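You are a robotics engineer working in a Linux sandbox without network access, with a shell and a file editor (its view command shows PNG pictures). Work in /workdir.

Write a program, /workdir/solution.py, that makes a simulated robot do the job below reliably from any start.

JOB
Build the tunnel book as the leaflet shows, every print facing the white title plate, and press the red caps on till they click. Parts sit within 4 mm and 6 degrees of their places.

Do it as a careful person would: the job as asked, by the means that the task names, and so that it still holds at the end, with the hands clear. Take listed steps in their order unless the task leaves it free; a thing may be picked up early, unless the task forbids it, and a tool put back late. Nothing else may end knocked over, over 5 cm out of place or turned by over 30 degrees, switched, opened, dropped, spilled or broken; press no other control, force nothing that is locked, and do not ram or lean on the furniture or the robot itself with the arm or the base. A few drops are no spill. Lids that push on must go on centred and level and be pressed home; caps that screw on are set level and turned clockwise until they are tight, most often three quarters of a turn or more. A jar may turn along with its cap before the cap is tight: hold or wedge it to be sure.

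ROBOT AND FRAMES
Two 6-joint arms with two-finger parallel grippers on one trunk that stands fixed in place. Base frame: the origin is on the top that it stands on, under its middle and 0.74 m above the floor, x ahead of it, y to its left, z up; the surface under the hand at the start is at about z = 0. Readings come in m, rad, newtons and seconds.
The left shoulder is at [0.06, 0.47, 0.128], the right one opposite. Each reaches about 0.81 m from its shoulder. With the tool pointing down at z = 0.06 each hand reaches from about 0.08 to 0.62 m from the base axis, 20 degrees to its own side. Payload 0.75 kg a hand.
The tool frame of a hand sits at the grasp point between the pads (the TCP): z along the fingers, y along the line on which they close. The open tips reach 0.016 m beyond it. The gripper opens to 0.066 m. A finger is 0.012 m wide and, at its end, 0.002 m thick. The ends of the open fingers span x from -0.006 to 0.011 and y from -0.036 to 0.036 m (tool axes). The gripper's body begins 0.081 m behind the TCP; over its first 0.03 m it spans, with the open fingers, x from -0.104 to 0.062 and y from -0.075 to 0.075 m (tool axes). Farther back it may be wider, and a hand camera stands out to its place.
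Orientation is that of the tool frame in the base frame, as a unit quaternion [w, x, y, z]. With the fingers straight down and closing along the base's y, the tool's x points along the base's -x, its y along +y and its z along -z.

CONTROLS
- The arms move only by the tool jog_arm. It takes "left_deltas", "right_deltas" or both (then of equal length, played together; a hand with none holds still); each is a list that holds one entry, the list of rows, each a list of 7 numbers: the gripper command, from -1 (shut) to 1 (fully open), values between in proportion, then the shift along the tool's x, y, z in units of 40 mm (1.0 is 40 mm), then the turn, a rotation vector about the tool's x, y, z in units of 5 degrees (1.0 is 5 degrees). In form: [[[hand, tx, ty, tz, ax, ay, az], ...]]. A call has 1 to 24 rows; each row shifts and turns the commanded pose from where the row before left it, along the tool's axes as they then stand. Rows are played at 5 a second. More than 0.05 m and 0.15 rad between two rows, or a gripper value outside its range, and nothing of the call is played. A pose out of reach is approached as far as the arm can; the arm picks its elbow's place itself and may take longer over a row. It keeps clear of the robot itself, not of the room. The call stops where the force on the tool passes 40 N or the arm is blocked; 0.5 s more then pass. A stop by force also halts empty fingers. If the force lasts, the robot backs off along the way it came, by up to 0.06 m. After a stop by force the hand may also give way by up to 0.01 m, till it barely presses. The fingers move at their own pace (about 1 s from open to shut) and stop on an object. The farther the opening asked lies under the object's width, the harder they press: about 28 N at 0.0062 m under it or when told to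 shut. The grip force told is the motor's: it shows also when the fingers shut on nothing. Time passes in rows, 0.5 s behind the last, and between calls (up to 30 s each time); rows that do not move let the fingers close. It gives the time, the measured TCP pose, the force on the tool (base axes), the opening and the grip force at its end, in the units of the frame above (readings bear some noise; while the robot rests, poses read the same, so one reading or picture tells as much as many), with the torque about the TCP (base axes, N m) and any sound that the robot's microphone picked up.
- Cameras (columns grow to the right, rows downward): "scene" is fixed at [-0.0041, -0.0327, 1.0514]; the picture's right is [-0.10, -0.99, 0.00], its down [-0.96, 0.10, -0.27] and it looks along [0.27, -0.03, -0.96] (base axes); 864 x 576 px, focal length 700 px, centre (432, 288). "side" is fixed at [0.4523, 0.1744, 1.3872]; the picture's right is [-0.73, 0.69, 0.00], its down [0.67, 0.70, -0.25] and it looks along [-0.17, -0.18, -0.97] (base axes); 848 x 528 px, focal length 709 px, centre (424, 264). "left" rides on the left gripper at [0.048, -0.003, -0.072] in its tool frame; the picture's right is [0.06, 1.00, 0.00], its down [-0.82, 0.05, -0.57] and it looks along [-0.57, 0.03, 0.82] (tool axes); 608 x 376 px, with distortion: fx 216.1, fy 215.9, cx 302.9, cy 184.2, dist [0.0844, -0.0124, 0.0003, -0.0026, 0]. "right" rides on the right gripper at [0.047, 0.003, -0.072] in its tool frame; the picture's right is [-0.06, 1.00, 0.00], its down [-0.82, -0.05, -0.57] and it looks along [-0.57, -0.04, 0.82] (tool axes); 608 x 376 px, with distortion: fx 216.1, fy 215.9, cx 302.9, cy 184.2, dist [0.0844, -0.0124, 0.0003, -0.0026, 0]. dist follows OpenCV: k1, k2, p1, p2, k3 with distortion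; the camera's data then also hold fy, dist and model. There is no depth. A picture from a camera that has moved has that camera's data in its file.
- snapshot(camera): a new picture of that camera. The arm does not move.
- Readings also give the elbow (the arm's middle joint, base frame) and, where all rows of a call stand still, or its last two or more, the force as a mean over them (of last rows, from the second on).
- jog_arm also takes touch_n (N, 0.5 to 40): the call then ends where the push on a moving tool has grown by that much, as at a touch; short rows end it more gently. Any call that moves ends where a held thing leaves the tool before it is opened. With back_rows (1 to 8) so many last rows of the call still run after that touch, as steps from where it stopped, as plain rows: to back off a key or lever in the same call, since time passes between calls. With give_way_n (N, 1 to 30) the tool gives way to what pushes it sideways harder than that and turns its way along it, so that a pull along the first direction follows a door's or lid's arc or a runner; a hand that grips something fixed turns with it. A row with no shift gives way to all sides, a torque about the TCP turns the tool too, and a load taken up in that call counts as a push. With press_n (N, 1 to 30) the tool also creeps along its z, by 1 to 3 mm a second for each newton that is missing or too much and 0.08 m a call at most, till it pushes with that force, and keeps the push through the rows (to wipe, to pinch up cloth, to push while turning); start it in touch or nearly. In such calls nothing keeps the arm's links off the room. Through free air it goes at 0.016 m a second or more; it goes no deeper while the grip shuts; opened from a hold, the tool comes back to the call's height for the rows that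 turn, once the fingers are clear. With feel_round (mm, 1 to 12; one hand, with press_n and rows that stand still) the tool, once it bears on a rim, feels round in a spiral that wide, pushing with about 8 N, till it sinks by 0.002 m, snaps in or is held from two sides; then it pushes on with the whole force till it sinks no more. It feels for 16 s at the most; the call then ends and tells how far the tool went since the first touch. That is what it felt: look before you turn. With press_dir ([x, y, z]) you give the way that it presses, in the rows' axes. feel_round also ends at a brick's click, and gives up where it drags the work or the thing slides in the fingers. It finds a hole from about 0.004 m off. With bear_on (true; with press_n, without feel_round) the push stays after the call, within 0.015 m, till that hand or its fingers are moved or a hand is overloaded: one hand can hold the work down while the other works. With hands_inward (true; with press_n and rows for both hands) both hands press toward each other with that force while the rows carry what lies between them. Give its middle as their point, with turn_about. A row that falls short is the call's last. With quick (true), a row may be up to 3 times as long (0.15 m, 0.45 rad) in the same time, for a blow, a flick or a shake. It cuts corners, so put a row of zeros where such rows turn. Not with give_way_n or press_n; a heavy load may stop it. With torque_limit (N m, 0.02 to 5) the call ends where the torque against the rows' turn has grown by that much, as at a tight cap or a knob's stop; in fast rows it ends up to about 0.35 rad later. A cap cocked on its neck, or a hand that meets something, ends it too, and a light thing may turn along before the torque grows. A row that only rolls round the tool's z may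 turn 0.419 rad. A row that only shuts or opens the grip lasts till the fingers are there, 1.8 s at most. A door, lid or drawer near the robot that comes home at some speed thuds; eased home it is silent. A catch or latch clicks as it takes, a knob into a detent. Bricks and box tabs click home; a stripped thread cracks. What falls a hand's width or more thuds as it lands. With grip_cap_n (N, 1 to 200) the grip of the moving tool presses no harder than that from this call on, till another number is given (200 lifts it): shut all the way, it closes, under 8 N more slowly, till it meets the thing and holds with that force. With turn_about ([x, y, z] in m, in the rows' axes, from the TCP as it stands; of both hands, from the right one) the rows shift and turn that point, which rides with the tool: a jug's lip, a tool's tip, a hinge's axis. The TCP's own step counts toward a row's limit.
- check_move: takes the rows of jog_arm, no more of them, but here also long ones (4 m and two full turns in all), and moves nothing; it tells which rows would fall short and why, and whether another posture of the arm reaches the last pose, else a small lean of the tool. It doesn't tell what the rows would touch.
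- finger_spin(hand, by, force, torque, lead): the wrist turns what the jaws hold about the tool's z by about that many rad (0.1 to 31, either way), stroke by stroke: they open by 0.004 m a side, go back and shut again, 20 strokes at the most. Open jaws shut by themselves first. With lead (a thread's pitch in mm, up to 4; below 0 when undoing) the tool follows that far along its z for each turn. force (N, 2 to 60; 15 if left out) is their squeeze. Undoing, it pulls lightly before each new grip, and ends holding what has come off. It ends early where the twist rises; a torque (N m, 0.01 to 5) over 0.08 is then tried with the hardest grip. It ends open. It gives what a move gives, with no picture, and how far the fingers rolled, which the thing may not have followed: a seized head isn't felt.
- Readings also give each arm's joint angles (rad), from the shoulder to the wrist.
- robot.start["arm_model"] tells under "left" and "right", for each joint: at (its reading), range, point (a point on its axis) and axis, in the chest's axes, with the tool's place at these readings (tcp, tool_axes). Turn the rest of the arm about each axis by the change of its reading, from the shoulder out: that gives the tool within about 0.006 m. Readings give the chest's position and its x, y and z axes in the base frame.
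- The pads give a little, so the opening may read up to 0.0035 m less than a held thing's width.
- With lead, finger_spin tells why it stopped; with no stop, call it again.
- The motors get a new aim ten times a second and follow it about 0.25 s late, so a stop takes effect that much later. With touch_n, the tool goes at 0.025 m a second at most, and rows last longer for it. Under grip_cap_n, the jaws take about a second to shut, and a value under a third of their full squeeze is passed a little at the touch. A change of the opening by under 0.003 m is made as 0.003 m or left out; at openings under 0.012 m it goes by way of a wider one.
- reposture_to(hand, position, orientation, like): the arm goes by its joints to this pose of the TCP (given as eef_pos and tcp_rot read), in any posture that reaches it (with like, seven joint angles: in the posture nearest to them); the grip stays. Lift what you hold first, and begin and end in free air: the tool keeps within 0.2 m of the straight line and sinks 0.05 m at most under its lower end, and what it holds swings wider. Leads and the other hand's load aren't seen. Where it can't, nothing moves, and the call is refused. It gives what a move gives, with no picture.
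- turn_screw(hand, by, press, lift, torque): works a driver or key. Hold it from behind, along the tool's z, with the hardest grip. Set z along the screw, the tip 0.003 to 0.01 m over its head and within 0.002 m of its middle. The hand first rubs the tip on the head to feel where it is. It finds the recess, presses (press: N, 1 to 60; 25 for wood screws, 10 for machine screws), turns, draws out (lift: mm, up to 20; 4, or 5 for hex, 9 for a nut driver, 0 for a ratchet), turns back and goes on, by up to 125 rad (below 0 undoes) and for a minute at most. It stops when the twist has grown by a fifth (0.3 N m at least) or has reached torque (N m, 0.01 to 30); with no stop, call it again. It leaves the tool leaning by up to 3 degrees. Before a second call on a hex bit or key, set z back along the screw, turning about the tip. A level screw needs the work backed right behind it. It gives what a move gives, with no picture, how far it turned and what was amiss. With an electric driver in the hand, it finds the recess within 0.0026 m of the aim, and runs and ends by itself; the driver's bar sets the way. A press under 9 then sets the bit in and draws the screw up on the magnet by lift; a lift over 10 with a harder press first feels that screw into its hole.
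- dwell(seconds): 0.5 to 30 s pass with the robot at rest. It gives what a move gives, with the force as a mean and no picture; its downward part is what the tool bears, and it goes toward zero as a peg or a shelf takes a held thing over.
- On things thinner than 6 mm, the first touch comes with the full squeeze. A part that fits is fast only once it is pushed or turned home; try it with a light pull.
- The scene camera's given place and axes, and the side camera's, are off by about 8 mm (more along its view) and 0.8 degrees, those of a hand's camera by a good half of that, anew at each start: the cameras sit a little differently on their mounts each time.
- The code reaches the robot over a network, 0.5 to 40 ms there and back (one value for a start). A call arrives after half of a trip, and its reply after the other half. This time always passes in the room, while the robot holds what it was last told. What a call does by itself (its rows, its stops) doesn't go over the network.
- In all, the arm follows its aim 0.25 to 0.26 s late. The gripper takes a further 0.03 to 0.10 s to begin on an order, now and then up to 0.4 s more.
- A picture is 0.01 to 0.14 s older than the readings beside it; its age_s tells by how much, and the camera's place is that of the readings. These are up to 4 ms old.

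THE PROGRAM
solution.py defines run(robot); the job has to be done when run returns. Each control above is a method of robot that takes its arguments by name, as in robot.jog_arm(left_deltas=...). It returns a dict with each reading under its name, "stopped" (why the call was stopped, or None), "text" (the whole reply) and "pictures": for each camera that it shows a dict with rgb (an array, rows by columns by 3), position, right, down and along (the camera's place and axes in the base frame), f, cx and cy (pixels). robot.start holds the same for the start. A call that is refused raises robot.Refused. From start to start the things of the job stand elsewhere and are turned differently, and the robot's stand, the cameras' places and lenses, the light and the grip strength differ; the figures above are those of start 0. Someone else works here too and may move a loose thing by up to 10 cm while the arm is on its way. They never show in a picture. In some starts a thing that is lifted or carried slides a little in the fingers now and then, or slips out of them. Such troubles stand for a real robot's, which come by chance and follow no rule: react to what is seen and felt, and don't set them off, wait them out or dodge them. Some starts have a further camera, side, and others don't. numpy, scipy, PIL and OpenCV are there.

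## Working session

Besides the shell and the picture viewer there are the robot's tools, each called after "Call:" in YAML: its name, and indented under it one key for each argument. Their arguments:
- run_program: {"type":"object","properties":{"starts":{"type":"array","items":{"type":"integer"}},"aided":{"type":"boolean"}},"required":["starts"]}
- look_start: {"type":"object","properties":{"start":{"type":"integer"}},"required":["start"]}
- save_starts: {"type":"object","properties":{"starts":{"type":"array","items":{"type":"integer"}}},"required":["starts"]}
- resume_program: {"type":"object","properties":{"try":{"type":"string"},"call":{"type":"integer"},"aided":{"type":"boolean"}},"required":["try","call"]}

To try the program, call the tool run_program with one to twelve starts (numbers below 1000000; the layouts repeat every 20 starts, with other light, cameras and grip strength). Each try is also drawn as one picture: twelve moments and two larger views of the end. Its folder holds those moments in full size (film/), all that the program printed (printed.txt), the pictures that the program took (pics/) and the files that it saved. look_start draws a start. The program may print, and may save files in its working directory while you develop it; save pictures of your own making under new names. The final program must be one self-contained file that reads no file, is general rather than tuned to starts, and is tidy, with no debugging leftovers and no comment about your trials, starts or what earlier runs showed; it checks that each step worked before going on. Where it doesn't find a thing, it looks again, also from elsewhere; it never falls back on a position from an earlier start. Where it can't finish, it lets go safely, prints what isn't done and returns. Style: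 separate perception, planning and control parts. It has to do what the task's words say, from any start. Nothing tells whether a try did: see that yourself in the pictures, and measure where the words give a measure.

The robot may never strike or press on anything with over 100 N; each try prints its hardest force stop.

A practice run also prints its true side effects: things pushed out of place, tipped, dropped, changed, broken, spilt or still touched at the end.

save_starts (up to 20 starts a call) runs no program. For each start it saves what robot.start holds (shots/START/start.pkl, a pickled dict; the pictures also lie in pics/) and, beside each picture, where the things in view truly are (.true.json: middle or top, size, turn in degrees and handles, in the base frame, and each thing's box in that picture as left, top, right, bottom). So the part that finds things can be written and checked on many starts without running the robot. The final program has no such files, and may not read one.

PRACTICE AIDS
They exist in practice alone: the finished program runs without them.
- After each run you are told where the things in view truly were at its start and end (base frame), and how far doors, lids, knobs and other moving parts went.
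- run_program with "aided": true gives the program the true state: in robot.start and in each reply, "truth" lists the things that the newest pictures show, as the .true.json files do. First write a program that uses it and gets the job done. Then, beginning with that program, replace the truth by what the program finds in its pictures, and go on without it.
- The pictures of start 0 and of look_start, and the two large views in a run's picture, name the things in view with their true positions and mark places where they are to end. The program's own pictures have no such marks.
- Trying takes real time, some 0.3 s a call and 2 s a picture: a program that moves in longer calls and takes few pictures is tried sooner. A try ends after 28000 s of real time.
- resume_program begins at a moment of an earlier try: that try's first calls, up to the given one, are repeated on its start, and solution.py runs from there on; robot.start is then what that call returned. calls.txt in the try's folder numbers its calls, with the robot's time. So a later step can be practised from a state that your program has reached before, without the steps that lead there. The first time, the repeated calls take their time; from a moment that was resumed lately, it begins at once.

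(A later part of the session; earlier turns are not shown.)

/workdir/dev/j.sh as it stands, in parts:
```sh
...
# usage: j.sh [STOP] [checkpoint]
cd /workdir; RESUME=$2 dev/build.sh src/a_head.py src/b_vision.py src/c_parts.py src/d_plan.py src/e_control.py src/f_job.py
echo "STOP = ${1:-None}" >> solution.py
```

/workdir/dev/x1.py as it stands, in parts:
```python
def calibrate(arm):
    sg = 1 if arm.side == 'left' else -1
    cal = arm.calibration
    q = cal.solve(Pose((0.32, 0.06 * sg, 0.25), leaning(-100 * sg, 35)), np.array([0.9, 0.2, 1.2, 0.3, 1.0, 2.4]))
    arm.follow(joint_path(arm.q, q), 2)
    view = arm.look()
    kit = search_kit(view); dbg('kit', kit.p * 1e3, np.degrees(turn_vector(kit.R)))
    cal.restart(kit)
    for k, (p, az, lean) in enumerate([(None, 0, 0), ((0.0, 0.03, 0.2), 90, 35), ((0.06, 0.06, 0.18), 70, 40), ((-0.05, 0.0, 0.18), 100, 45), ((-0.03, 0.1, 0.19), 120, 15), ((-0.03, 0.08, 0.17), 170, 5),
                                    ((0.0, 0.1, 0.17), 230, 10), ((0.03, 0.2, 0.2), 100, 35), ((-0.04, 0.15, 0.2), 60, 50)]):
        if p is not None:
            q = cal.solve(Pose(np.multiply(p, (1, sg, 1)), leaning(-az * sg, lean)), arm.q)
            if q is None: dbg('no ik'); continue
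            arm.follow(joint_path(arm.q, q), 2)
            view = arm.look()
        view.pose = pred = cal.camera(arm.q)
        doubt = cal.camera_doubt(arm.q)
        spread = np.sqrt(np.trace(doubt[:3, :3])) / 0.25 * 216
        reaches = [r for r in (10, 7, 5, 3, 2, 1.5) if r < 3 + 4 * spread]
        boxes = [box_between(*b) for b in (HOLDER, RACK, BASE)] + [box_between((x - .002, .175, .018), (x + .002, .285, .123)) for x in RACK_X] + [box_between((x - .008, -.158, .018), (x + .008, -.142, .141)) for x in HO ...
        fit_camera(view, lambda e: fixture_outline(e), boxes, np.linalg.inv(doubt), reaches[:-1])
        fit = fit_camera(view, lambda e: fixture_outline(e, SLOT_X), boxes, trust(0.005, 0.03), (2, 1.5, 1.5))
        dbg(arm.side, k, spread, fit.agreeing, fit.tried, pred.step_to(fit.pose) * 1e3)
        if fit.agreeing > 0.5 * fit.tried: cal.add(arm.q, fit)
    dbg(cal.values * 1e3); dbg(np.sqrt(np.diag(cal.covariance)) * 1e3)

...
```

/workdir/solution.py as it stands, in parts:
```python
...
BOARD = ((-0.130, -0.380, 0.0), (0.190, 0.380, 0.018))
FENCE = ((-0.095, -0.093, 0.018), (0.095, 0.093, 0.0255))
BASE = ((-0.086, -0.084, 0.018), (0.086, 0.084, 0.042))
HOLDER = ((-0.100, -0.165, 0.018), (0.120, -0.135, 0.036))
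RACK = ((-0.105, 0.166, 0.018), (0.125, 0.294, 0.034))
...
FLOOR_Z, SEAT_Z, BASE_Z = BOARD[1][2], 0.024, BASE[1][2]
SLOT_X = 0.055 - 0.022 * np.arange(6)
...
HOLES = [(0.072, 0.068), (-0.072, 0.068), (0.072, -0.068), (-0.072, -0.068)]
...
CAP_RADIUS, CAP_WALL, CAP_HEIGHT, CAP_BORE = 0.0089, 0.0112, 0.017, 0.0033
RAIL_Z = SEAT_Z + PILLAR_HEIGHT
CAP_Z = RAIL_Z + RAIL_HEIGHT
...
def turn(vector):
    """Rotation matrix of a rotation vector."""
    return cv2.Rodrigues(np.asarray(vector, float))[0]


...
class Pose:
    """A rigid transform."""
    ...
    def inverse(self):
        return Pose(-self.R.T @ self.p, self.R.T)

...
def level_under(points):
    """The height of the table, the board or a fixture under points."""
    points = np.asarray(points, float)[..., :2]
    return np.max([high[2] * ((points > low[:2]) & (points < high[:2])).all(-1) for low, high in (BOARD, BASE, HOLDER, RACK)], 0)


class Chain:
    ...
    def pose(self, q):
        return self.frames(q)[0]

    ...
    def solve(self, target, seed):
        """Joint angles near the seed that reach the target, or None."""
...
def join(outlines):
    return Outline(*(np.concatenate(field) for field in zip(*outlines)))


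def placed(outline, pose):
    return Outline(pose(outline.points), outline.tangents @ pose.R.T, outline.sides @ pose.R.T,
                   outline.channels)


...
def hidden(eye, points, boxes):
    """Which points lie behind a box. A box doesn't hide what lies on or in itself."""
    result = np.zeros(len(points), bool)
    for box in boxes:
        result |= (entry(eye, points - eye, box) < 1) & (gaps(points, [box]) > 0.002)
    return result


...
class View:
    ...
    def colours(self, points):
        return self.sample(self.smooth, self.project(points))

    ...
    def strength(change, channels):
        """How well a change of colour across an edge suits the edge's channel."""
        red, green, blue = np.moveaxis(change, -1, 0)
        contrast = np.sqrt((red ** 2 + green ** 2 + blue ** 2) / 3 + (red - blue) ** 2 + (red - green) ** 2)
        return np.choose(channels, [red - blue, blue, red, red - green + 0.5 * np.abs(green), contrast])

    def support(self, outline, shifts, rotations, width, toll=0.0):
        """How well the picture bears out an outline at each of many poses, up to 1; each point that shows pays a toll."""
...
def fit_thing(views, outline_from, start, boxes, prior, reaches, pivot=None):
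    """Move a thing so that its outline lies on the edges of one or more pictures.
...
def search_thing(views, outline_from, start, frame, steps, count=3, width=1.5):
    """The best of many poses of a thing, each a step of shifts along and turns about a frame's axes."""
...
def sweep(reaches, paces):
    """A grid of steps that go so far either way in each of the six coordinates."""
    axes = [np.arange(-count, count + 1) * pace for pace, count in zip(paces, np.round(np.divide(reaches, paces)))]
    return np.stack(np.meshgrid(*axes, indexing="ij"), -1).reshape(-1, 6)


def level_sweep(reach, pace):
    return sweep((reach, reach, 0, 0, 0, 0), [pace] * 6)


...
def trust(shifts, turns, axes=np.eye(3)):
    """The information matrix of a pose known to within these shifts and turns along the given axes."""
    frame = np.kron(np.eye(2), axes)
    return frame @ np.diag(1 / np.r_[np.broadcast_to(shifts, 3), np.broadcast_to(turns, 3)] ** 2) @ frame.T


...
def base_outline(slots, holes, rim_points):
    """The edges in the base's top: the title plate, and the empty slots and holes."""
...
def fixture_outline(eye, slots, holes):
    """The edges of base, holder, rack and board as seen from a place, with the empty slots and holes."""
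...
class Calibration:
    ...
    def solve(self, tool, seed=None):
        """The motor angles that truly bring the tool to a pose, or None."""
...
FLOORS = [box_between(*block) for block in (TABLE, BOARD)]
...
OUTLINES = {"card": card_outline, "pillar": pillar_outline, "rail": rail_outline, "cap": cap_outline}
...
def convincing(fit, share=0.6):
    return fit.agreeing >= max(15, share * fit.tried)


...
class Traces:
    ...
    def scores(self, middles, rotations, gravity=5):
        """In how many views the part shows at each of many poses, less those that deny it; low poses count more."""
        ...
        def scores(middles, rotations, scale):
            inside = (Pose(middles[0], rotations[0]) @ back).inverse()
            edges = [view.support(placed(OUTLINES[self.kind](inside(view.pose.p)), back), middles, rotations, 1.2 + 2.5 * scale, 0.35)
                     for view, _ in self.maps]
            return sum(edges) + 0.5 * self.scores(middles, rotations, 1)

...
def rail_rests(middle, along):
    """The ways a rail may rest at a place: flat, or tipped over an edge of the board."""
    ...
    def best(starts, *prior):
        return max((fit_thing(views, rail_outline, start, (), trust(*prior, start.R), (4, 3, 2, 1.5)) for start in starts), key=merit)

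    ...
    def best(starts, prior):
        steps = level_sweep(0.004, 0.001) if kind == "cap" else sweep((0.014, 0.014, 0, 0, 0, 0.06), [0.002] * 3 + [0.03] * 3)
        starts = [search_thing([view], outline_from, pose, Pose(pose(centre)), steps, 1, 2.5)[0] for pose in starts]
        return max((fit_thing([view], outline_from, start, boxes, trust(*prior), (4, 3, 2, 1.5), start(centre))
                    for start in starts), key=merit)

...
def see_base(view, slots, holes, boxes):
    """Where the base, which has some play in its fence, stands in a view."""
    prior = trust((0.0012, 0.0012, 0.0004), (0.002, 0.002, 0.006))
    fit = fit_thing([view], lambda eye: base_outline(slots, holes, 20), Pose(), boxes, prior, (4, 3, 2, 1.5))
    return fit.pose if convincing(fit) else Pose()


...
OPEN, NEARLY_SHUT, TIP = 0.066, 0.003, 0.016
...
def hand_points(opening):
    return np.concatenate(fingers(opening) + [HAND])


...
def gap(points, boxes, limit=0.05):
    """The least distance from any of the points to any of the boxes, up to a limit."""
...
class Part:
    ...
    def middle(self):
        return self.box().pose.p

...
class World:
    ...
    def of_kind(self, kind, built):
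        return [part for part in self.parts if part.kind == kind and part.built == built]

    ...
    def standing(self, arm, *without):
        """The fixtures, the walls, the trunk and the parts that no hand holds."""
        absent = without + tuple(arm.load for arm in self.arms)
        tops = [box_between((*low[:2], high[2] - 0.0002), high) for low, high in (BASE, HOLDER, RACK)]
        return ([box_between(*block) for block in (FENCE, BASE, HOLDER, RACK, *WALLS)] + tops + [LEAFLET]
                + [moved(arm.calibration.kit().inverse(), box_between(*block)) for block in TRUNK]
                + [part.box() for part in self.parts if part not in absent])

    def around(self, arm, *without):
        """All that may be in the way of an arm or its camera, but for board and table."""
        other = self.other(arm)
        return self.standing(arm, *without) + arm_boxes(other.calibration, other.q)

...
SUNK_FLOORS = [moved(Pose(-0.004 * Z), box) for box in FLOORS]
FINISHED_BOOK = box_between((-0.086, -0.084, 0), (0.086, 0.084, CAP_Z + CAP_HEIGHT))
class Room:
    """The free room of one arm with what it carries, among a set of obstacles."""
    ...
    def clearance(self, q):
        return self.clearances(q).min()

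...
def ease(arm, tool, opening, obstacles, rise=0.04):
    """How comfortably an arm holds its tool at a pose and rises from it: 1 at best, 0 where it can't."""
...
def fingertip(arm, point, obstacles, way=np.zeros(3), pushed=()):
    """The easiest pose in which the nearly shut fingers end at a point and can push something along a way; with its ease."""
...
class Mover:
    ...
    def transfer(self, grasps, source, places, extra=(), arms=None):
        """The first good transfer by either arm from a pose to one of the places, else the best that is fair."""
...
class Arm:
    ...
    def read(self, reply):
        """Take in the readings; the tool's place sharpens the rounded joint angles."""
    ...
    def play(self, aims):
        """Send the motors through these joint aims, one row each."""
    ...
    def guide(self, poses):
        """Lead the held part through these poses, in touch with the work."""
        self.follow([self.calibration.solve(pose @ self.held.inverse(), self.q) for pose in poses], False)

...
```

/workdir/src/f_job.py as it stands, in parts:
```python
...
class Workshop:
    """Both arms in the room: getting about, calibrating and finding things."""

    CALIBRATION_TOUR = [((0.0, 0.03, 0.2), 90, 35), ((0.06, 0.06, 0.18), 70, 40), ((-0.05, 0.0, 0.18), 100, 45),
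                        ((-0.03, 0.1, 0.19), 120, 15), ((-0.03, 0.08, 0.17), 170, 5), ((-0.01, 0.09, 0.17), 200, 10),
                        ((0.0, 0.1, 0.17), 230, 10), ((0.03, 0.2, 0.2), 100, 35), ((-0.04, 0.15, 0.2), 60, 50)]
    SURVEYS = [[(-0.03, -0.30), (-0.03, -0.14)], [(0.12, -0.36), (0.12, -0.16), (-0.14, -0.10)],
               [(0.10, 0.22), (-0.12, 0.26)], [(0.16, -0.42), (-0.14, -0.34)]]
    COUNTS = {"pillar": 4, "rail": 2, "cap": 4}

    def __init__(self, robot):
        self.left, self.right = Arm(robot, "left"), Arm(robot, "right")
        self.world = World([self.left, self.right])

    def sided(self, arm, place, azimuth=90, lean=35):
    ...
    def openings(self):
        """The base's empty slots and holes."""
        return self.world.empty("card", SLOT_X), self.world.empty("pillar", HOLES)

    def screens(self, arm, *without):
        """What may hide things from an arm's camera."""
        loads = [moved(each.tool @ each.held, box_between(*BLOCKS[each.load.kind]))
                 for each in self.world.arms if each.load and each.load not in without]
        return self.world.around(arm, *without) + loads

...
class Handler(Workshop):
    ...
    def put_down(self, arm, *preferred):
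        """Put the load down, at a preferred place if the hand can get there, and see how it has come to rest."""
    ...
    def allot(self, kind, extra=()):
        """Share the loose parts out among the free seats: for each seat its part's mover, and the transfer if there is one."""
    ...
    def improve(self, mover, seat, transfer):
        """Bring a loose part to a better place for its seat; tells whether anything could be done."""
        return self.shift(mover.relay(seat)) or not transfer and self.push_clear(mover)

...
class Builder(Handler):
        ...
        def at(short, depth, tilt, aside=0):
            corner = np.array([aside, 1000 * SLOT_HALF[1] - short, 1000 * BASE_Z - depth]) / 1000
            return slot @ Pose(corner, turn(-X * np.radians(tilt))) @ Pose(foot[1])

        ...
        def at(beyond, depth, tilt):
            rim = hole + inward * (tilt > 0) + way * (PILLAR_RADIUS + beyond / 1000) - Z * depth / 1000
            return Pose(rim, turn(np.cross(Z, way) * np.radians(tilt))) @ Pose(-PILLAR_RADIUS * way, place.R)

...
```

```bash
cd /workdir && cp solution.py /tmp/before.py && awk 'length>120{print FNR":"$0}' solution.py | sed -E 's/^([0-9]+):( *)/\1:\2/' 
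```

```text
120:    return np.max([high[2] * ((points > low[:2]) & (points < high[:2])).all(-1) for low, high in (BOARD, BASE, HOLDER, RACK)], 0)
379:        """How well the picture bears out an outline at each of many poses, up to 1; each point that shows pays a toll."""
394:        return pixels, normals, offsets[1:-1], self.strength(colours[:, 2:] - colours[:, :-2], outline.channels[:, None])
474:    """The best pose near a start, with its score; it's sought in ever smaller random steps along and about its own axes."""
525:        slopes = [((a - eye[:2]) @ normal[:2]) / (eye[2] - z) for (a, _, normal), z in ((rim, FENCE[1][2]), (top, BASE_Z))]
526:        (a, b, normal), z = (rim, FLOOR_Z) if slopes[0] < 0 else (rim, FENCE[1][2]) if slopes[0] > slopes[1] else (top, BASE_Z)
669:    """A pin that stands out of the rail: warmer than the rail and less blue, as is its hole, with a tip that catches the light."""
706:    """How strong the edges are on which a thing's outline lies; this tells a card's edge from the lines of its print."""
707:    return sum(view.support(outline_from(pose.inverse()(view.pose.p)), pose.p[None], pose.R[None], 1.5)[0] for view in views)
752:        self.points = np.stack(np.meshgrid(*map(np.linspace, -self.block.half, self.block.half, counts)), -1).reshape(-1, 3)
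767:        evidence = np.where(mask, (1 - expanse) * np.where(thing < floor, 0.5, 1), -np.minimum(away / 6, 1)).astype(np.float32)
811:            edges = [view.support(placed(OUTLINES[self.kind](inside(view.pose.p)), back), middles, rotations, 1.2 + 2.5 * scale, 0.35)
834:        starts = [Pose(middles[k], rotations[k]) @ self.block.pose.inverse() for k in np.argsort(-self.scores(middles, rotations))[:5]]
871:    """The pose of a loose rail in all views at once: resting in a plain way if that fits nearly as well as any other."""
878:        return max((fit_thing(views, rail_outline, start, (), trust(*prior, start.R), (4, 3, 2, 1.5)) for start in starts), key=merit)
882:                for start in search_thing(views, rail_outline, rest, rest, steps, 2, 2.5)], (0.005, 0.005, 0.002), (0.06, 0.02, 0.1))
896:        steps = level_sweep(0.004, 0.001) if kind == "cap" else sweep((0.014, 0.014, 0, 0, 0, 0.06), [0.002] * 3 + [0.03] * 3)
1007:         ((-0.15, -0.03, 0), (0.03, 0.03, 1.1)), ((-0.02, 0.40, 0), (0.13, 0.54, 0.2)), ((-0.02, -0.54, 0), (0.13, -0.40, 0.2))]
1061:            least = min(least, (np.linalg.norm(np.maximum(beyond[near], 0), axis=1) + np.minimum(farthest[near], 0)).min())
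1267:    return max(0.0, min(1.0, gap(tips, obstacles + SUNK_FLOORS) / 0.0055, min(body.clearance(q), body.clearance(top)) / 0.016,
1268:                        upright, (top[2] - 0.2) / 0.35, (3.1 - abs(q[5])) / 0.25, min(map(arm.chain.leeway, (q, top))) / 0.2))
1281:            if not hidden(eye, target[None], obstacles)[0] and (part.kind != "pillar" or abs(sight @ part.pose.R[:, 2]) < 0.96):
1282:                if ease(arm, tool, OPEN, everything, 0) > 0.9 and gap(tool(hand_points(OPEN)), everything + FLOORS) > 0.012:
1292:    """The easiest pose in which the nearly shut fingers end at a point and can push something along a way; with its ease."""
1336:    """The tool's pose low on a pillar, whose axis passes so far beyond the TCP; the camera sees the foot from the side."""
1351:        return -1 if q is None else min(0.006, Room(arm.calibration, points, obstacles).clearance(q)) - 0.003 * abs(np.cos(angle))
1377:            bearers = self.world.of_kind("pillar", True) + self.world.of_kind("rail", True) if poses[0].p[2] > RAIL_Z + 0.004 else []
1409:        """Free places for the part: on the table in front of the board, else on the board's right end or on the rack."""
1413:            spots = [Pose((x, middle + y, 0), turn(Z * np.pi / 2)) for y in (0.03, 0.06, 0, 0.09, -0.04, -0.08, -0.15, 0.16)
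1469:        """Starts and ways for fingertips that push the part, with where its points would get; a slanting way swings it round."""
1476:                start = np.r_[touched.mean(0)[:2], level] + ((touched @ ahead).min() - touched.mean(0) @ ahead - 0.011) * ahead
1481:                    yield start, (forward * ahead + sideways) * (1 + 0.007 / forward), [points + share * shifts for share in (0, 0.5, 1)]
1484:        """How an arm can push the part to where it has more room: the arm, the tool's first pose and its way; or None."""
1663:        """Take up the shoulder's friction for a way down and a sweep; gives its turn for a millimetre of the way down."""
1694:            self.play([aim + sweep * share for aim in (high, high, low - 6 * down, low - 3 * down, low)][2 * (share == 0):])
1702:        """Push the fingertips down on a part ever harder by the shoulder, with the other joints held, until it snaps home.
1715:            if part.pressed or np.linalg.norm(self.force) > 35 or self.tool.p[2] < self.calibration.tool(q).p[2] - 0.008:
1833:            if ease(arm, tool, OPEN, self.world.around(arm), 0) > 0.3 and abs(arm.calibration.solve(tool)[5] - arm.q[5]) < 2.8:
1843:        for place, azimuth, lean in (((-0.12, 0.23, 0.19), 180, 0), ((-0.14, 0.25, 0.21), 170, 5), ((-0.13, 0.2, 0.18), 190, 0)):
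1856:        """Look down from those stops that their arms can reach; gives the views, each with what may hide things in it."""
1927:        """Look for a part at its place, and shut the fingers on it; at the low rail, their tips go down to the ground."""
2039:        """Share the loose parts out among the free seats: for each seat its part's mover, and the transfer if there is one."""
2056:                if not any(self.improve(mover, seat, transfer) for seat, mover, transfer in self.allot(kind, [FINISHED_BOOK])
2074:        """Put the hands in order after a trouble. A part on its way to its seat is kept, unless it's to be taken afresh."""
2083:            elif part and part.kind != "card" and (afresh or part.kind == "cap" or level_under(self.errand.place.p) < BASE_Z):
2104:        for kind, count, fit in (("pillar", 4, self.insert_pillar), ("rail", 2, self.fit_rail), ("cap", 4, self.fit_cap)):
2149:        part.built = part.snapped or convincing(fit, 0.5) and (np.abs(part.pose.inverse()(fit.pose.p)) < (0.008, 0.0045, 0.004)).all()
2166:        """See the card in the hand and the base below it with both cameras; gives the base's pose as the arm has to take it."""
2168:        base, seen = (see_base(view, *self.openings(), self.screens(each)) for view, each in zip(views, (arm, observer)))
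2219:        arm.guide([at(*stage, aside) for stage in np.linspace((-2, 10, tilt), (-4, 12, 1), 7)[1:]] + [at(-1, 12.5, 0, aside)])
2270:        """Hover so that the pin near a place shows beside a transfer's part, at an offset in its axes; gives the pin's tip."""
2336:        """Each cap is pressed home with the fingertips; one that snapped while it was held may have been lifted again."""
2342:            _, tool = fingertip(arm, np.r_[cap.pose(Z * CAP_WALL)[:2], CAP_Z + CAP_HEIGHT + 0.002], self.world.standing(arm, *bearers))
```

```bash
cd /workdir && python3 - <<'E'
import glob
files={f:open(f).read() for f in glob.glob('src/*.py')}
L=open('/tmp/before.py').read().split('\n')
def rep(lines,new):
    old='\n'.join(L[k-1] for k in (lines if isinstance(lines,(tuple,range)) else (lines,)))+'\n'
    hit=[f for f in files if old in files[f]]
    assert len(hit)==1 and files[hit[0]].count(old)==1,(lines,hit)
    files[hit[0]]=files[hit[0]].replace(old,new.strip('\n')+'\n')
rep(120,'''
    return np.max([high[2] * ((points > low[:2]) & (points < high[:2])).all(-1)
                   for low, high in (BOARD, BASE, HOLDER, RACK)], 0)''')
rep(379,'''        """How well the picture bears out an outline at many poses, up to 1; each point that shows pays a toll."""''')
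rep(394,'''
        change = colours[:, 2:] - colours[:, :-2]
        return pixels, normals, offsets[1:-1], self.strength(change, outline.channels[:, None])''')
rep(474,'''    """The best pose near a start, with its score; it's sought in ever smaller random steps in its own axes."""''')
rep((525,526),'''
        edges = (rim, FENCE[1][2]), (top, BASE_Z)
        slopes = [((a - eye[:2]) @ normal[:2]) / (eye[2] - z) for (a, _, normal), z in edges]
        (a, b, normal), z = (rim, FLOOR_Z) if slopes[0] < 0 else edges[np.argmax(slopes)]''')
rep(669,'''    """A pin that stands out of the rail: warmer than the rail and less blue, as is its hole, with a bright tip."""''')
rep((706,707),'''
    """How strong the edges are on which an outline lies; this tells a card's edge from the lines of its print."""
    return sum(view.support(outline_from(pose.inverse()(view.pose.p)), pose.p[None], pose.R[None], 1.5)[0]
               for view in views)''')
rep(752,'''
        axes = map(np.linspace, -self.block.half, self.block.half, counts)
        self.points = np.stack(np.meshgrid(*axes), -1).reshape(-1, 3)''')
rep(767,'''
        weight = (1 - expanse) * np.where(thing < floor, 0.5, 1)
        evidence = np.where(mask, weight, -np.minimum(away / 6, 1)).astype(np.float32)''')
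rep((811,812),'''
            edges = [view.support(placed(OUTLINES[self.kind](inside(view.pose.p)), back), middles, rotations,
                                  1.2 + 2.5 * scale, 0.35) for view, _ in self.maps]''')
rep(834,'''
        ranks = np.argsort(-self.scores(middles, rotations))
        starts = [Pose(middles[k], rotations[k]) @ self.block.pose.inverse() for k in ranks[:5]]''')
rep(871,'''    """The pose of a loose rail in all views at once: resting in a plain way if that fits nearly as well as any."""''')
rep(878,'''
        return max((fit_thing(views, rail_outline, start, (), trust(*prior, start.R), (4, 3, 2, 1.5))
                    for start in starts), key=merit)''')
rep((881,882),'''
    plain = [start for rest in rail_rests(rough(middle.p), rough.R[:, 0])
             for start in search_thing(views, rail_outline, rest, rest, steps, 2, 2.5)]
    fit = best(plain, (0.005, 0.005, 0.002), (0.06, 0.02, 0.1))''')
rep(896,'''
        steps = (level_sweep(0.004, 0.001) if kind == "cap"
                 else sweep((0.014, 0.014, 0, 0, 0, 0.06), [0.002] * 3 + [0.03] * 3))''')
rep(1007,'''
         ((-0.15, -0.03, 0), (0.03, 0.03, 1.1)),
         ((-0.02, 0.40, 0), (0.13, 0.54, 0.2)), ((-0.02, -0.54, 0), (0.13, -0.40, 0.2))]''')
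rep(1061,'''
            distances = np.linalg.norm(np.maximum(beyond[near], 0), axis=1) + np.minimum(farthest[near], 0)
            least = min(least, distances.min())''')
rep((1267,1268),'''
    room = min(gap(tips, obstacles + SUNK_FLOORS) / 0.0055, min(body.clearance(q), body.clearance(top)) / 0.016)
    posture = min((top[2] - 0.2) / 0.35, (3.1 - abs(q[5])) / 0.25, min(map(arm.chain.leeway, (q, top))) / 0.2)
    return max(0.0, min(1.0, upright, room, posture))''')
rep((1281,1282),'''
            end_on = part.kind == "pillar" and abs(sight @ part.pose.R[:, 2]) >= 0.96
            if end_on or hidden(eye, target[None], obstacles)[0] or ease(arm, tool, OPEN, everything, 0) <= 0.9:
                continue
            if gap(tool(hand_points(OPEN)), everything + FLOORS) > 0.012:''')
rep((1283,1284,1285),'\n'.join(L[k-1][4:] for k in (1283,1284,1285)))
rep(1292,'''    """The easiest pose, with its ease, in which the nearly shut fingers end at a point and can push along a way."""''')
rep(1336,'''    """The tool's pose low on a pillar, whose axis passes so far beyond the TCP; the camera sees the foot."""''')
rep(1351,'''
        if q is None:
            return -1
        return min(0.006, Room(arm.calibration, points, obstacles).clearance(q)) - 0.003 * abs(np.cos(angle))''')
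rep(1377,'''
            on_top = poses[0].p[2] > RAIL_Z + 0.004
            bearers = self.world.of_kind("pillar", True) + self.world.of_kind("rail", True) if on_top else []''')
rep(1409,'''        """Free places for the part: on the table in front of the board, else on the board's right end or the rack."""''')
rep((1413,1414),'''
            spots = [Pose((x, middle + y, 0), turn(Z * np.pi / 2))
                     for y in (0.03, 0.06, 0, 0.09, -0.04, -0.08, -0.15, 0.16) for x in (-0.185, -0.2, -0.175)]''')
rep(1469,'''        """Starts and ways for fingertips that push the part, with where its points would get; slants swing it round."""''')
rep(1476,'''
                behind = (touched @ ahead).min() - touched.mean(0) @ ahead - 0.011
                start = np.r_[touched.mean(0)[:2], level] + behind * ahead''')
rep(1481,'''
                    way = (forward * ahead + sideways) * (1 + 0.007 / forward)
                    yield start, way, [points + share * shifts for share in (0, 0.5, 1)]''')
rep(1484,'''        """How to push the part to where it has more room: the arm, the tool's first pose and its way; or None."""''')
rep(1663,'''        """Take up the shoulder's friction for a way down and a sweep; gives its turn for a millimetre downward."""''')
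rep(1694,'''
            stroke = (high, high, low - 6 * down, low - 3 * down, low)[2 * (share == 0):]
            self.play([aim + sweep * share for aim in stroke])''')
rep(1702,'''        """Push the fingertips down on a part ever harder by the shoulder, the other joints held, until it snaps home.''')
rep(1715,'''
            slipped_off = self.tool.p[2] < self.calibration.tool(q).p[2] - 0.008
            if part.pressed or slipped_off or np.linalg.norm(self.force) > 35:''')
rep(1833,'''
            within_reach = ease(arm, tool, OPEN, self.world.around(arm), 0) > 0.3
            if within_reach and abs(arm.calibration.solve(tool)[5] - arm.q[5]) < 2.8:''')
rep(1843,'''        for place, azimuth, lean in self.PRINT_VIEWS:''')
rep(1856,'''        """Look down from those stops that are within reach; gives the views, each with what may hide things in it."""''')
rep(1927,'''        """Look for a part at its place and shut the fingers on it; at the low rail, their tips go to the ground."""''')
rep(2039,'''        """Share the loose parts out among the free seats: each seat with its part's mover and a transfer, if any."""''')
rep((2056,2057),'''
                shares = self.allot(kind, [FINISHED_BOOK])
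                if not any(self.improve(mover, seat, transfer) for seat, mover, transfer in shares
                           if not transfer or transfer.ease < 0.5):''')
rep(2074,'''        """Put the hands in order after a trouble. A part bound for its seat is kept, unless it's to be taken afresh."""''')
rep(range(2083,2086),'''
            elif part and part.kind != "card":
                if afresh or part.kind == "cap" or level_under(self.errand.place.p) < BASE_Z:
                    self.world.setbacks.append((arm, self.errand.place @ self.errand.grasp))
                    self.put_down(arm)''')
rep((2104,2105),'''
        for kind, fit in (("pillar", self.insert_pillar), ("rail", self.fit_rail), ("cap", self.fit_cap)):
            steps += [(f"{kind} {k}", partial(self.fit_up_to, kind, k, fit)) for k in range(1, self.COUNTS[kind] + 1)]''')
rep(2149,'''
        in_place = (np.abs(part.pose.inverse()(fit.pose.p)) < (0.008, 0.0045, 0.004)).all()
        part.built = part.snapped or convincing(fit, 0.5) and in_place''')
rep(2166,'''        """See the card in the hand and the base below it with both cameras; gives the base's pose for the arm."""''')
rep(2168,'''
        base, seen = (see_base(view, *self.openings(), self.screens(each))
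                      for view, each in zip(views, (arm, observer)))''')
rep(2219,'''
        arm.guide([at(*stage, aside) for stage in (*np.linspace((-2, 10, tilt), (-4, 12, 1), 7)[1:], (-1, 12.5, 0))])''')
rep(2270,'''        """Hover so that the pin near a place shows beside a transfer's part, at an offset; gives the pin's tip."""''')
rep(2336,'''        """Each cap is pressed home with the fingertips; one that snapped while held may have been lifted again."""''')
rep(2342,'''
            crown = np.r_[cap.pose(Z * CAP_WALL)[:2], CAP_Z + CAP_HEIGHT + 0.002]
            _, tool = fingertip(arm, crown, self.world.standing(arm, *bearers))''')
s=files['src/f_job.py']
old='    SURVEYS = [['
assert s.count(old)==1
files['src/f_job.py']=s.replace(old,'    PRINT_VIEWS = [((-0.12, 0.23, 0.19), 180, 0), ((-0.14, 0.25, 0.21), 170, 5), ((-0.13, 0.2, 0.18), 190, 0)]\n'+old)
for f,s in files.items(): open(f,'w').write(s)
E
python3 dev/final.py && python3 dev/lint.py && awk 'length>120{print FNR":"length":"$0}' solution.py; diff /tmp/before.py solution.py | grep -c '^>'; sed -n '/^def viewpoints/,/^def fingertip/p;/def lay_out/,/^    def fit_up_to/p' solution.py
```

```text
2385 lines; longest 120
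unused: [('run', 2384)]
undefined: set()
lines 2385 longest 120 over 130: 0
2139 print(f"Stopped: {trouble}. Not done: " + ", ".join(label for label, _ in steps[finished:]))
91
def viewpoints(arm, part, azimuths, obstacles):
    """Tool poses from which the camera looks down on a part, above the fingers in its picture; the best first."""
    found, target, everything = [], part.middle(), obstacles + [part.box()]
    distance = 0.12 if part.kind == "cap" else 0.14 + 0.06 * abs(part.pose.R[2, 0]) * (part.kind == "rail")
    for farther, lean in [(farther, lean) for farther in (0, 0.04, 0.09) for lean in (10, 25, 40)]:
        for azimuth in azimuths:
            axes = leaning(azimuth, lean)
            sight = axes @ arm.calibration.mount.R @ unit((0, -0.47, 1))
            eye = target - (distance + farther) * sight
            tool = Pose(eye - axes @ arm.calibration.mount.p, axes)
            end_on = part.kind == "pillar" and abs(sight @ part.pose.R[:, 2]) >= 0.96
            if end_on or hidden(eye, target[None], obstacles)[0] or ease(arm, tool, OPEN, everything, 0) <= 0.9:
                continue
            if gap(tool(hand_points(OPEN)), everything + FLOORS) > 0.012:
                roll = abs(arm.calibration.solve(tool)[5] - arm.q[5])
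                askew = abs(heading(azimuth) @ part.pose.R[:, 0]) * (part.kind == "rail")
                found.append((25 * farther + lean / 15 + 0.2 * roll + 3 * askew, tool))
        if len(found) > 3:
            break
    return [tool for _, tool in sorted(found, key=lambda option: option[0])]


def fingertip(arm, point, obstacles, way=np.zeros(3), pushed=()):
    def lay_out(self):
        """Put those parts on the table in front that couldn't be fitted from where they lie once the book stands."""
        for kind in ("rail", "cap"):
            for _ in range(self.COUNTS[kind] + 4):
                shares = self.allot(kind, [FINISHED_BOOK])
                if not any(self.improve(mover, seat, transfer) for seat, mover, transfer in shares
                           if not transfer or transfer.ease < 0.5):
                    break

    def next_transfer(self, kind):
        """The transfer of the next pillar, rail or cap to its seat; the part is first moved if it has to be."""
        for _ in range(6):
            if any(arm.load for arm in self.world.arms):
                return self.errand
            seat, mover, transfer = self.allot(kind)[0]
            if transfer:
                return transfer
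            if not self.improve(mover, seat, transfer):
                self.world.lose(mover.part)
                break
        raise Trouble(f"no {kind} can be brought to its seat")

    def recover(self, afresh):
        """Put the hands in order after a trouble. A part bound for its seat is kept, unless it's to be taken afresh."""
        for arm in self.world.arms:
            part = arm.load
            if part and not arm.holds(part.kind):
                arm.load, part.pose = None, arm.tool @ arm.held
                self.world.lose(part)
            elif part and (part.built or part.snapped):
                part.built = True
                self.leave(arm, arm.tool @ arm.held)
            elif part and part.kind != "card":
                if afresh or part.kind == "cap" or level_under(self.errand.place.p) < BASE_Z:
                    self.world.setbacks.append((arm, self.errand.place @ self.errand.grasp))
                    self.put_down(arm)


class Builder(Handler):
    """Builds the book, step by step."""

    CARD_GRASP = Pose((0, 0, 0.101), leaning(-90, 37))
    CARD_WATCH = Pose((-0.14, -0.12, 0.09), leaning(220, -15))
    ATTEMPTS = 10

    def steps(self):
        steps = [("spreading the arms", self.spread_arms),
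                 ("calibrating the left arm", partial(self.calibrate, self.left)),
                 ("reading the cards", self.name_cards),
                 ("parking", partial(self.park, self.left)),
                 ("calibrating the right arm", partial(self.calibrate, self.right)),
                 ("finding rails and caps", self.find_loose_parts),
                 ("laying out rails and caps", self.lay_out)]
        steps += [(f"the {name} card", partial(self.insert_card, name, x)) for name, x in zip(PRINTS, SLOT_X)]
        for kind, fit in (("pillar", self.insert_pillar), ("rail", self.fit_rail), ("cap", self.fit_cap)):
            steps += [(f"{kind} {k}", partial(self.fit_up_to, kind, k, fit)) for k in range(1, self.COUNTS[kind] + 1)]
        return steps + [("clearing the hands", self.clear_hands)]

    def build(self):
        steps = self.steps()
        for finished, (_, step) in enumerate(steps):
            trouble = self.attempt(step)
            if trouble:
                print(f"Stopped: {trouble}. Not done: " + ", ".join(label for label, _ in steps[finished:]))
                self.attempt(self.clear_hands)
                return

    def attempt(self, step):
        """Try a step until it works; gives the last trouble if it doesn't. A fit that breaks down counts as one."""
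        self.world.setbacks = []
        for count in range(self.ATTEMPTS):
            try:
                self.recover(afresh=count % 3 == 0)
                step()
                return None
            except (Trouble, ValueError, cv2.error) as trouble:
                last = trouble
        return last

    def fit_up_to(self, kind, count, fit):
```

```bash
cd /workdir && for n in 812 881 1283 1284 1285 1414 2057 2084 2085 2105; do sed -n ${n}p /tmp/before.py; done; python3 - <<'E'
import importlib.util, numpy as np, pickle, glob
def load(p,n):
    s=importlib.util.spec_from_file_location(n,p); m=importlib.util.module_from_spec(s); s.loader.exec_module(m); return m
old={}; exec(''.join(open(f'/workdir/src_050/{f}.py').read() for f in ('a_head','b_vision','c_parts')),old)
new=load('/workdir/solution.py','new')
rng=np.random.default_rng(0)
def key(o): 
    a=np.c_[o.points,o.tangents,o.sides,o.channels].round(9); return a[np.lexsort(a.T)]
for _ in range(50):
    eye=rng.uniform((-.3,-.3,.1),(.3,.3,.35))
    assert np.allclose(key(old['fixture_outline'](eye,new.SLOT_X[:3],new.HOLES[:2])),key(new.fixture_outline(eye,new.SLOT_X[:3],new.HOLES[:2])))
    assert np.allclose(key(old['fixture_outline'](eye,(),[])),key(new.fixture_outline(eye,(),[])))
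assert np.allclose(key(old['base_outline'](eye,new.SLOT_X,new.HOLES)),key(new.base_outline(new.SLOT_X,new.HOLES,20)))
print('outlines unchanged')
E
grep -n "#" solution.py | grep -v "=====\|-----" | cut -c1-140; cp solution.py /workdir/dev/solution_051.py
```

```text
                     for view, _ in self.maps]
    fit = best([start for rest in rail_rests(rough(middle.p), rough.R[:, 0])
                    roll = abs(arm.calibration.solve(tool)[5] - arm.q[5])
                    askew = abs(heading(azimuth) @ part.pose.R[:, 0]) * (part.kind == "rail")
                    found.append((25 * farther + lean / 15 + 0.2 * roll + 3 * askew, tool))
                     for x in (-0.185, -0.2, -0.175)]
                           if not transfer or transfer.ease < 0.5):
                self.world.setbacks.append((arm, self.errand.place @ self.errand.grasp))
                self.put_down(arm)
            steps += [(f"{kind} {k}", partial(self.fit_up_to, kind, k, fit)) for k in range(1, count + 1)]
outlines unchanged
21:# Geometry: the kit's dimensions (m), rigid transforms and the arm's chain
46:# Each part's own frame has its origin under its middle, and its axes as they lie in the finished book.
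52:# The cards in the leaflet's order, from the back slot to the title plate; colours are relative to the board's grey.
187:# Perception: pictures, outlines, and the fit of one to the other
508:# The kit's fixtures, and the calibration of an arm against them
640:# The parts' outlines, each in its own frame
701:# Finding the parts
1006:# Planning: the hand's shape, what stands in its way, and paths between poses
1332:# Grasps, and transfers of the loose parts
1524:# Control: one arm, steered by its joints through the friction of its motors
1760:# The job
```

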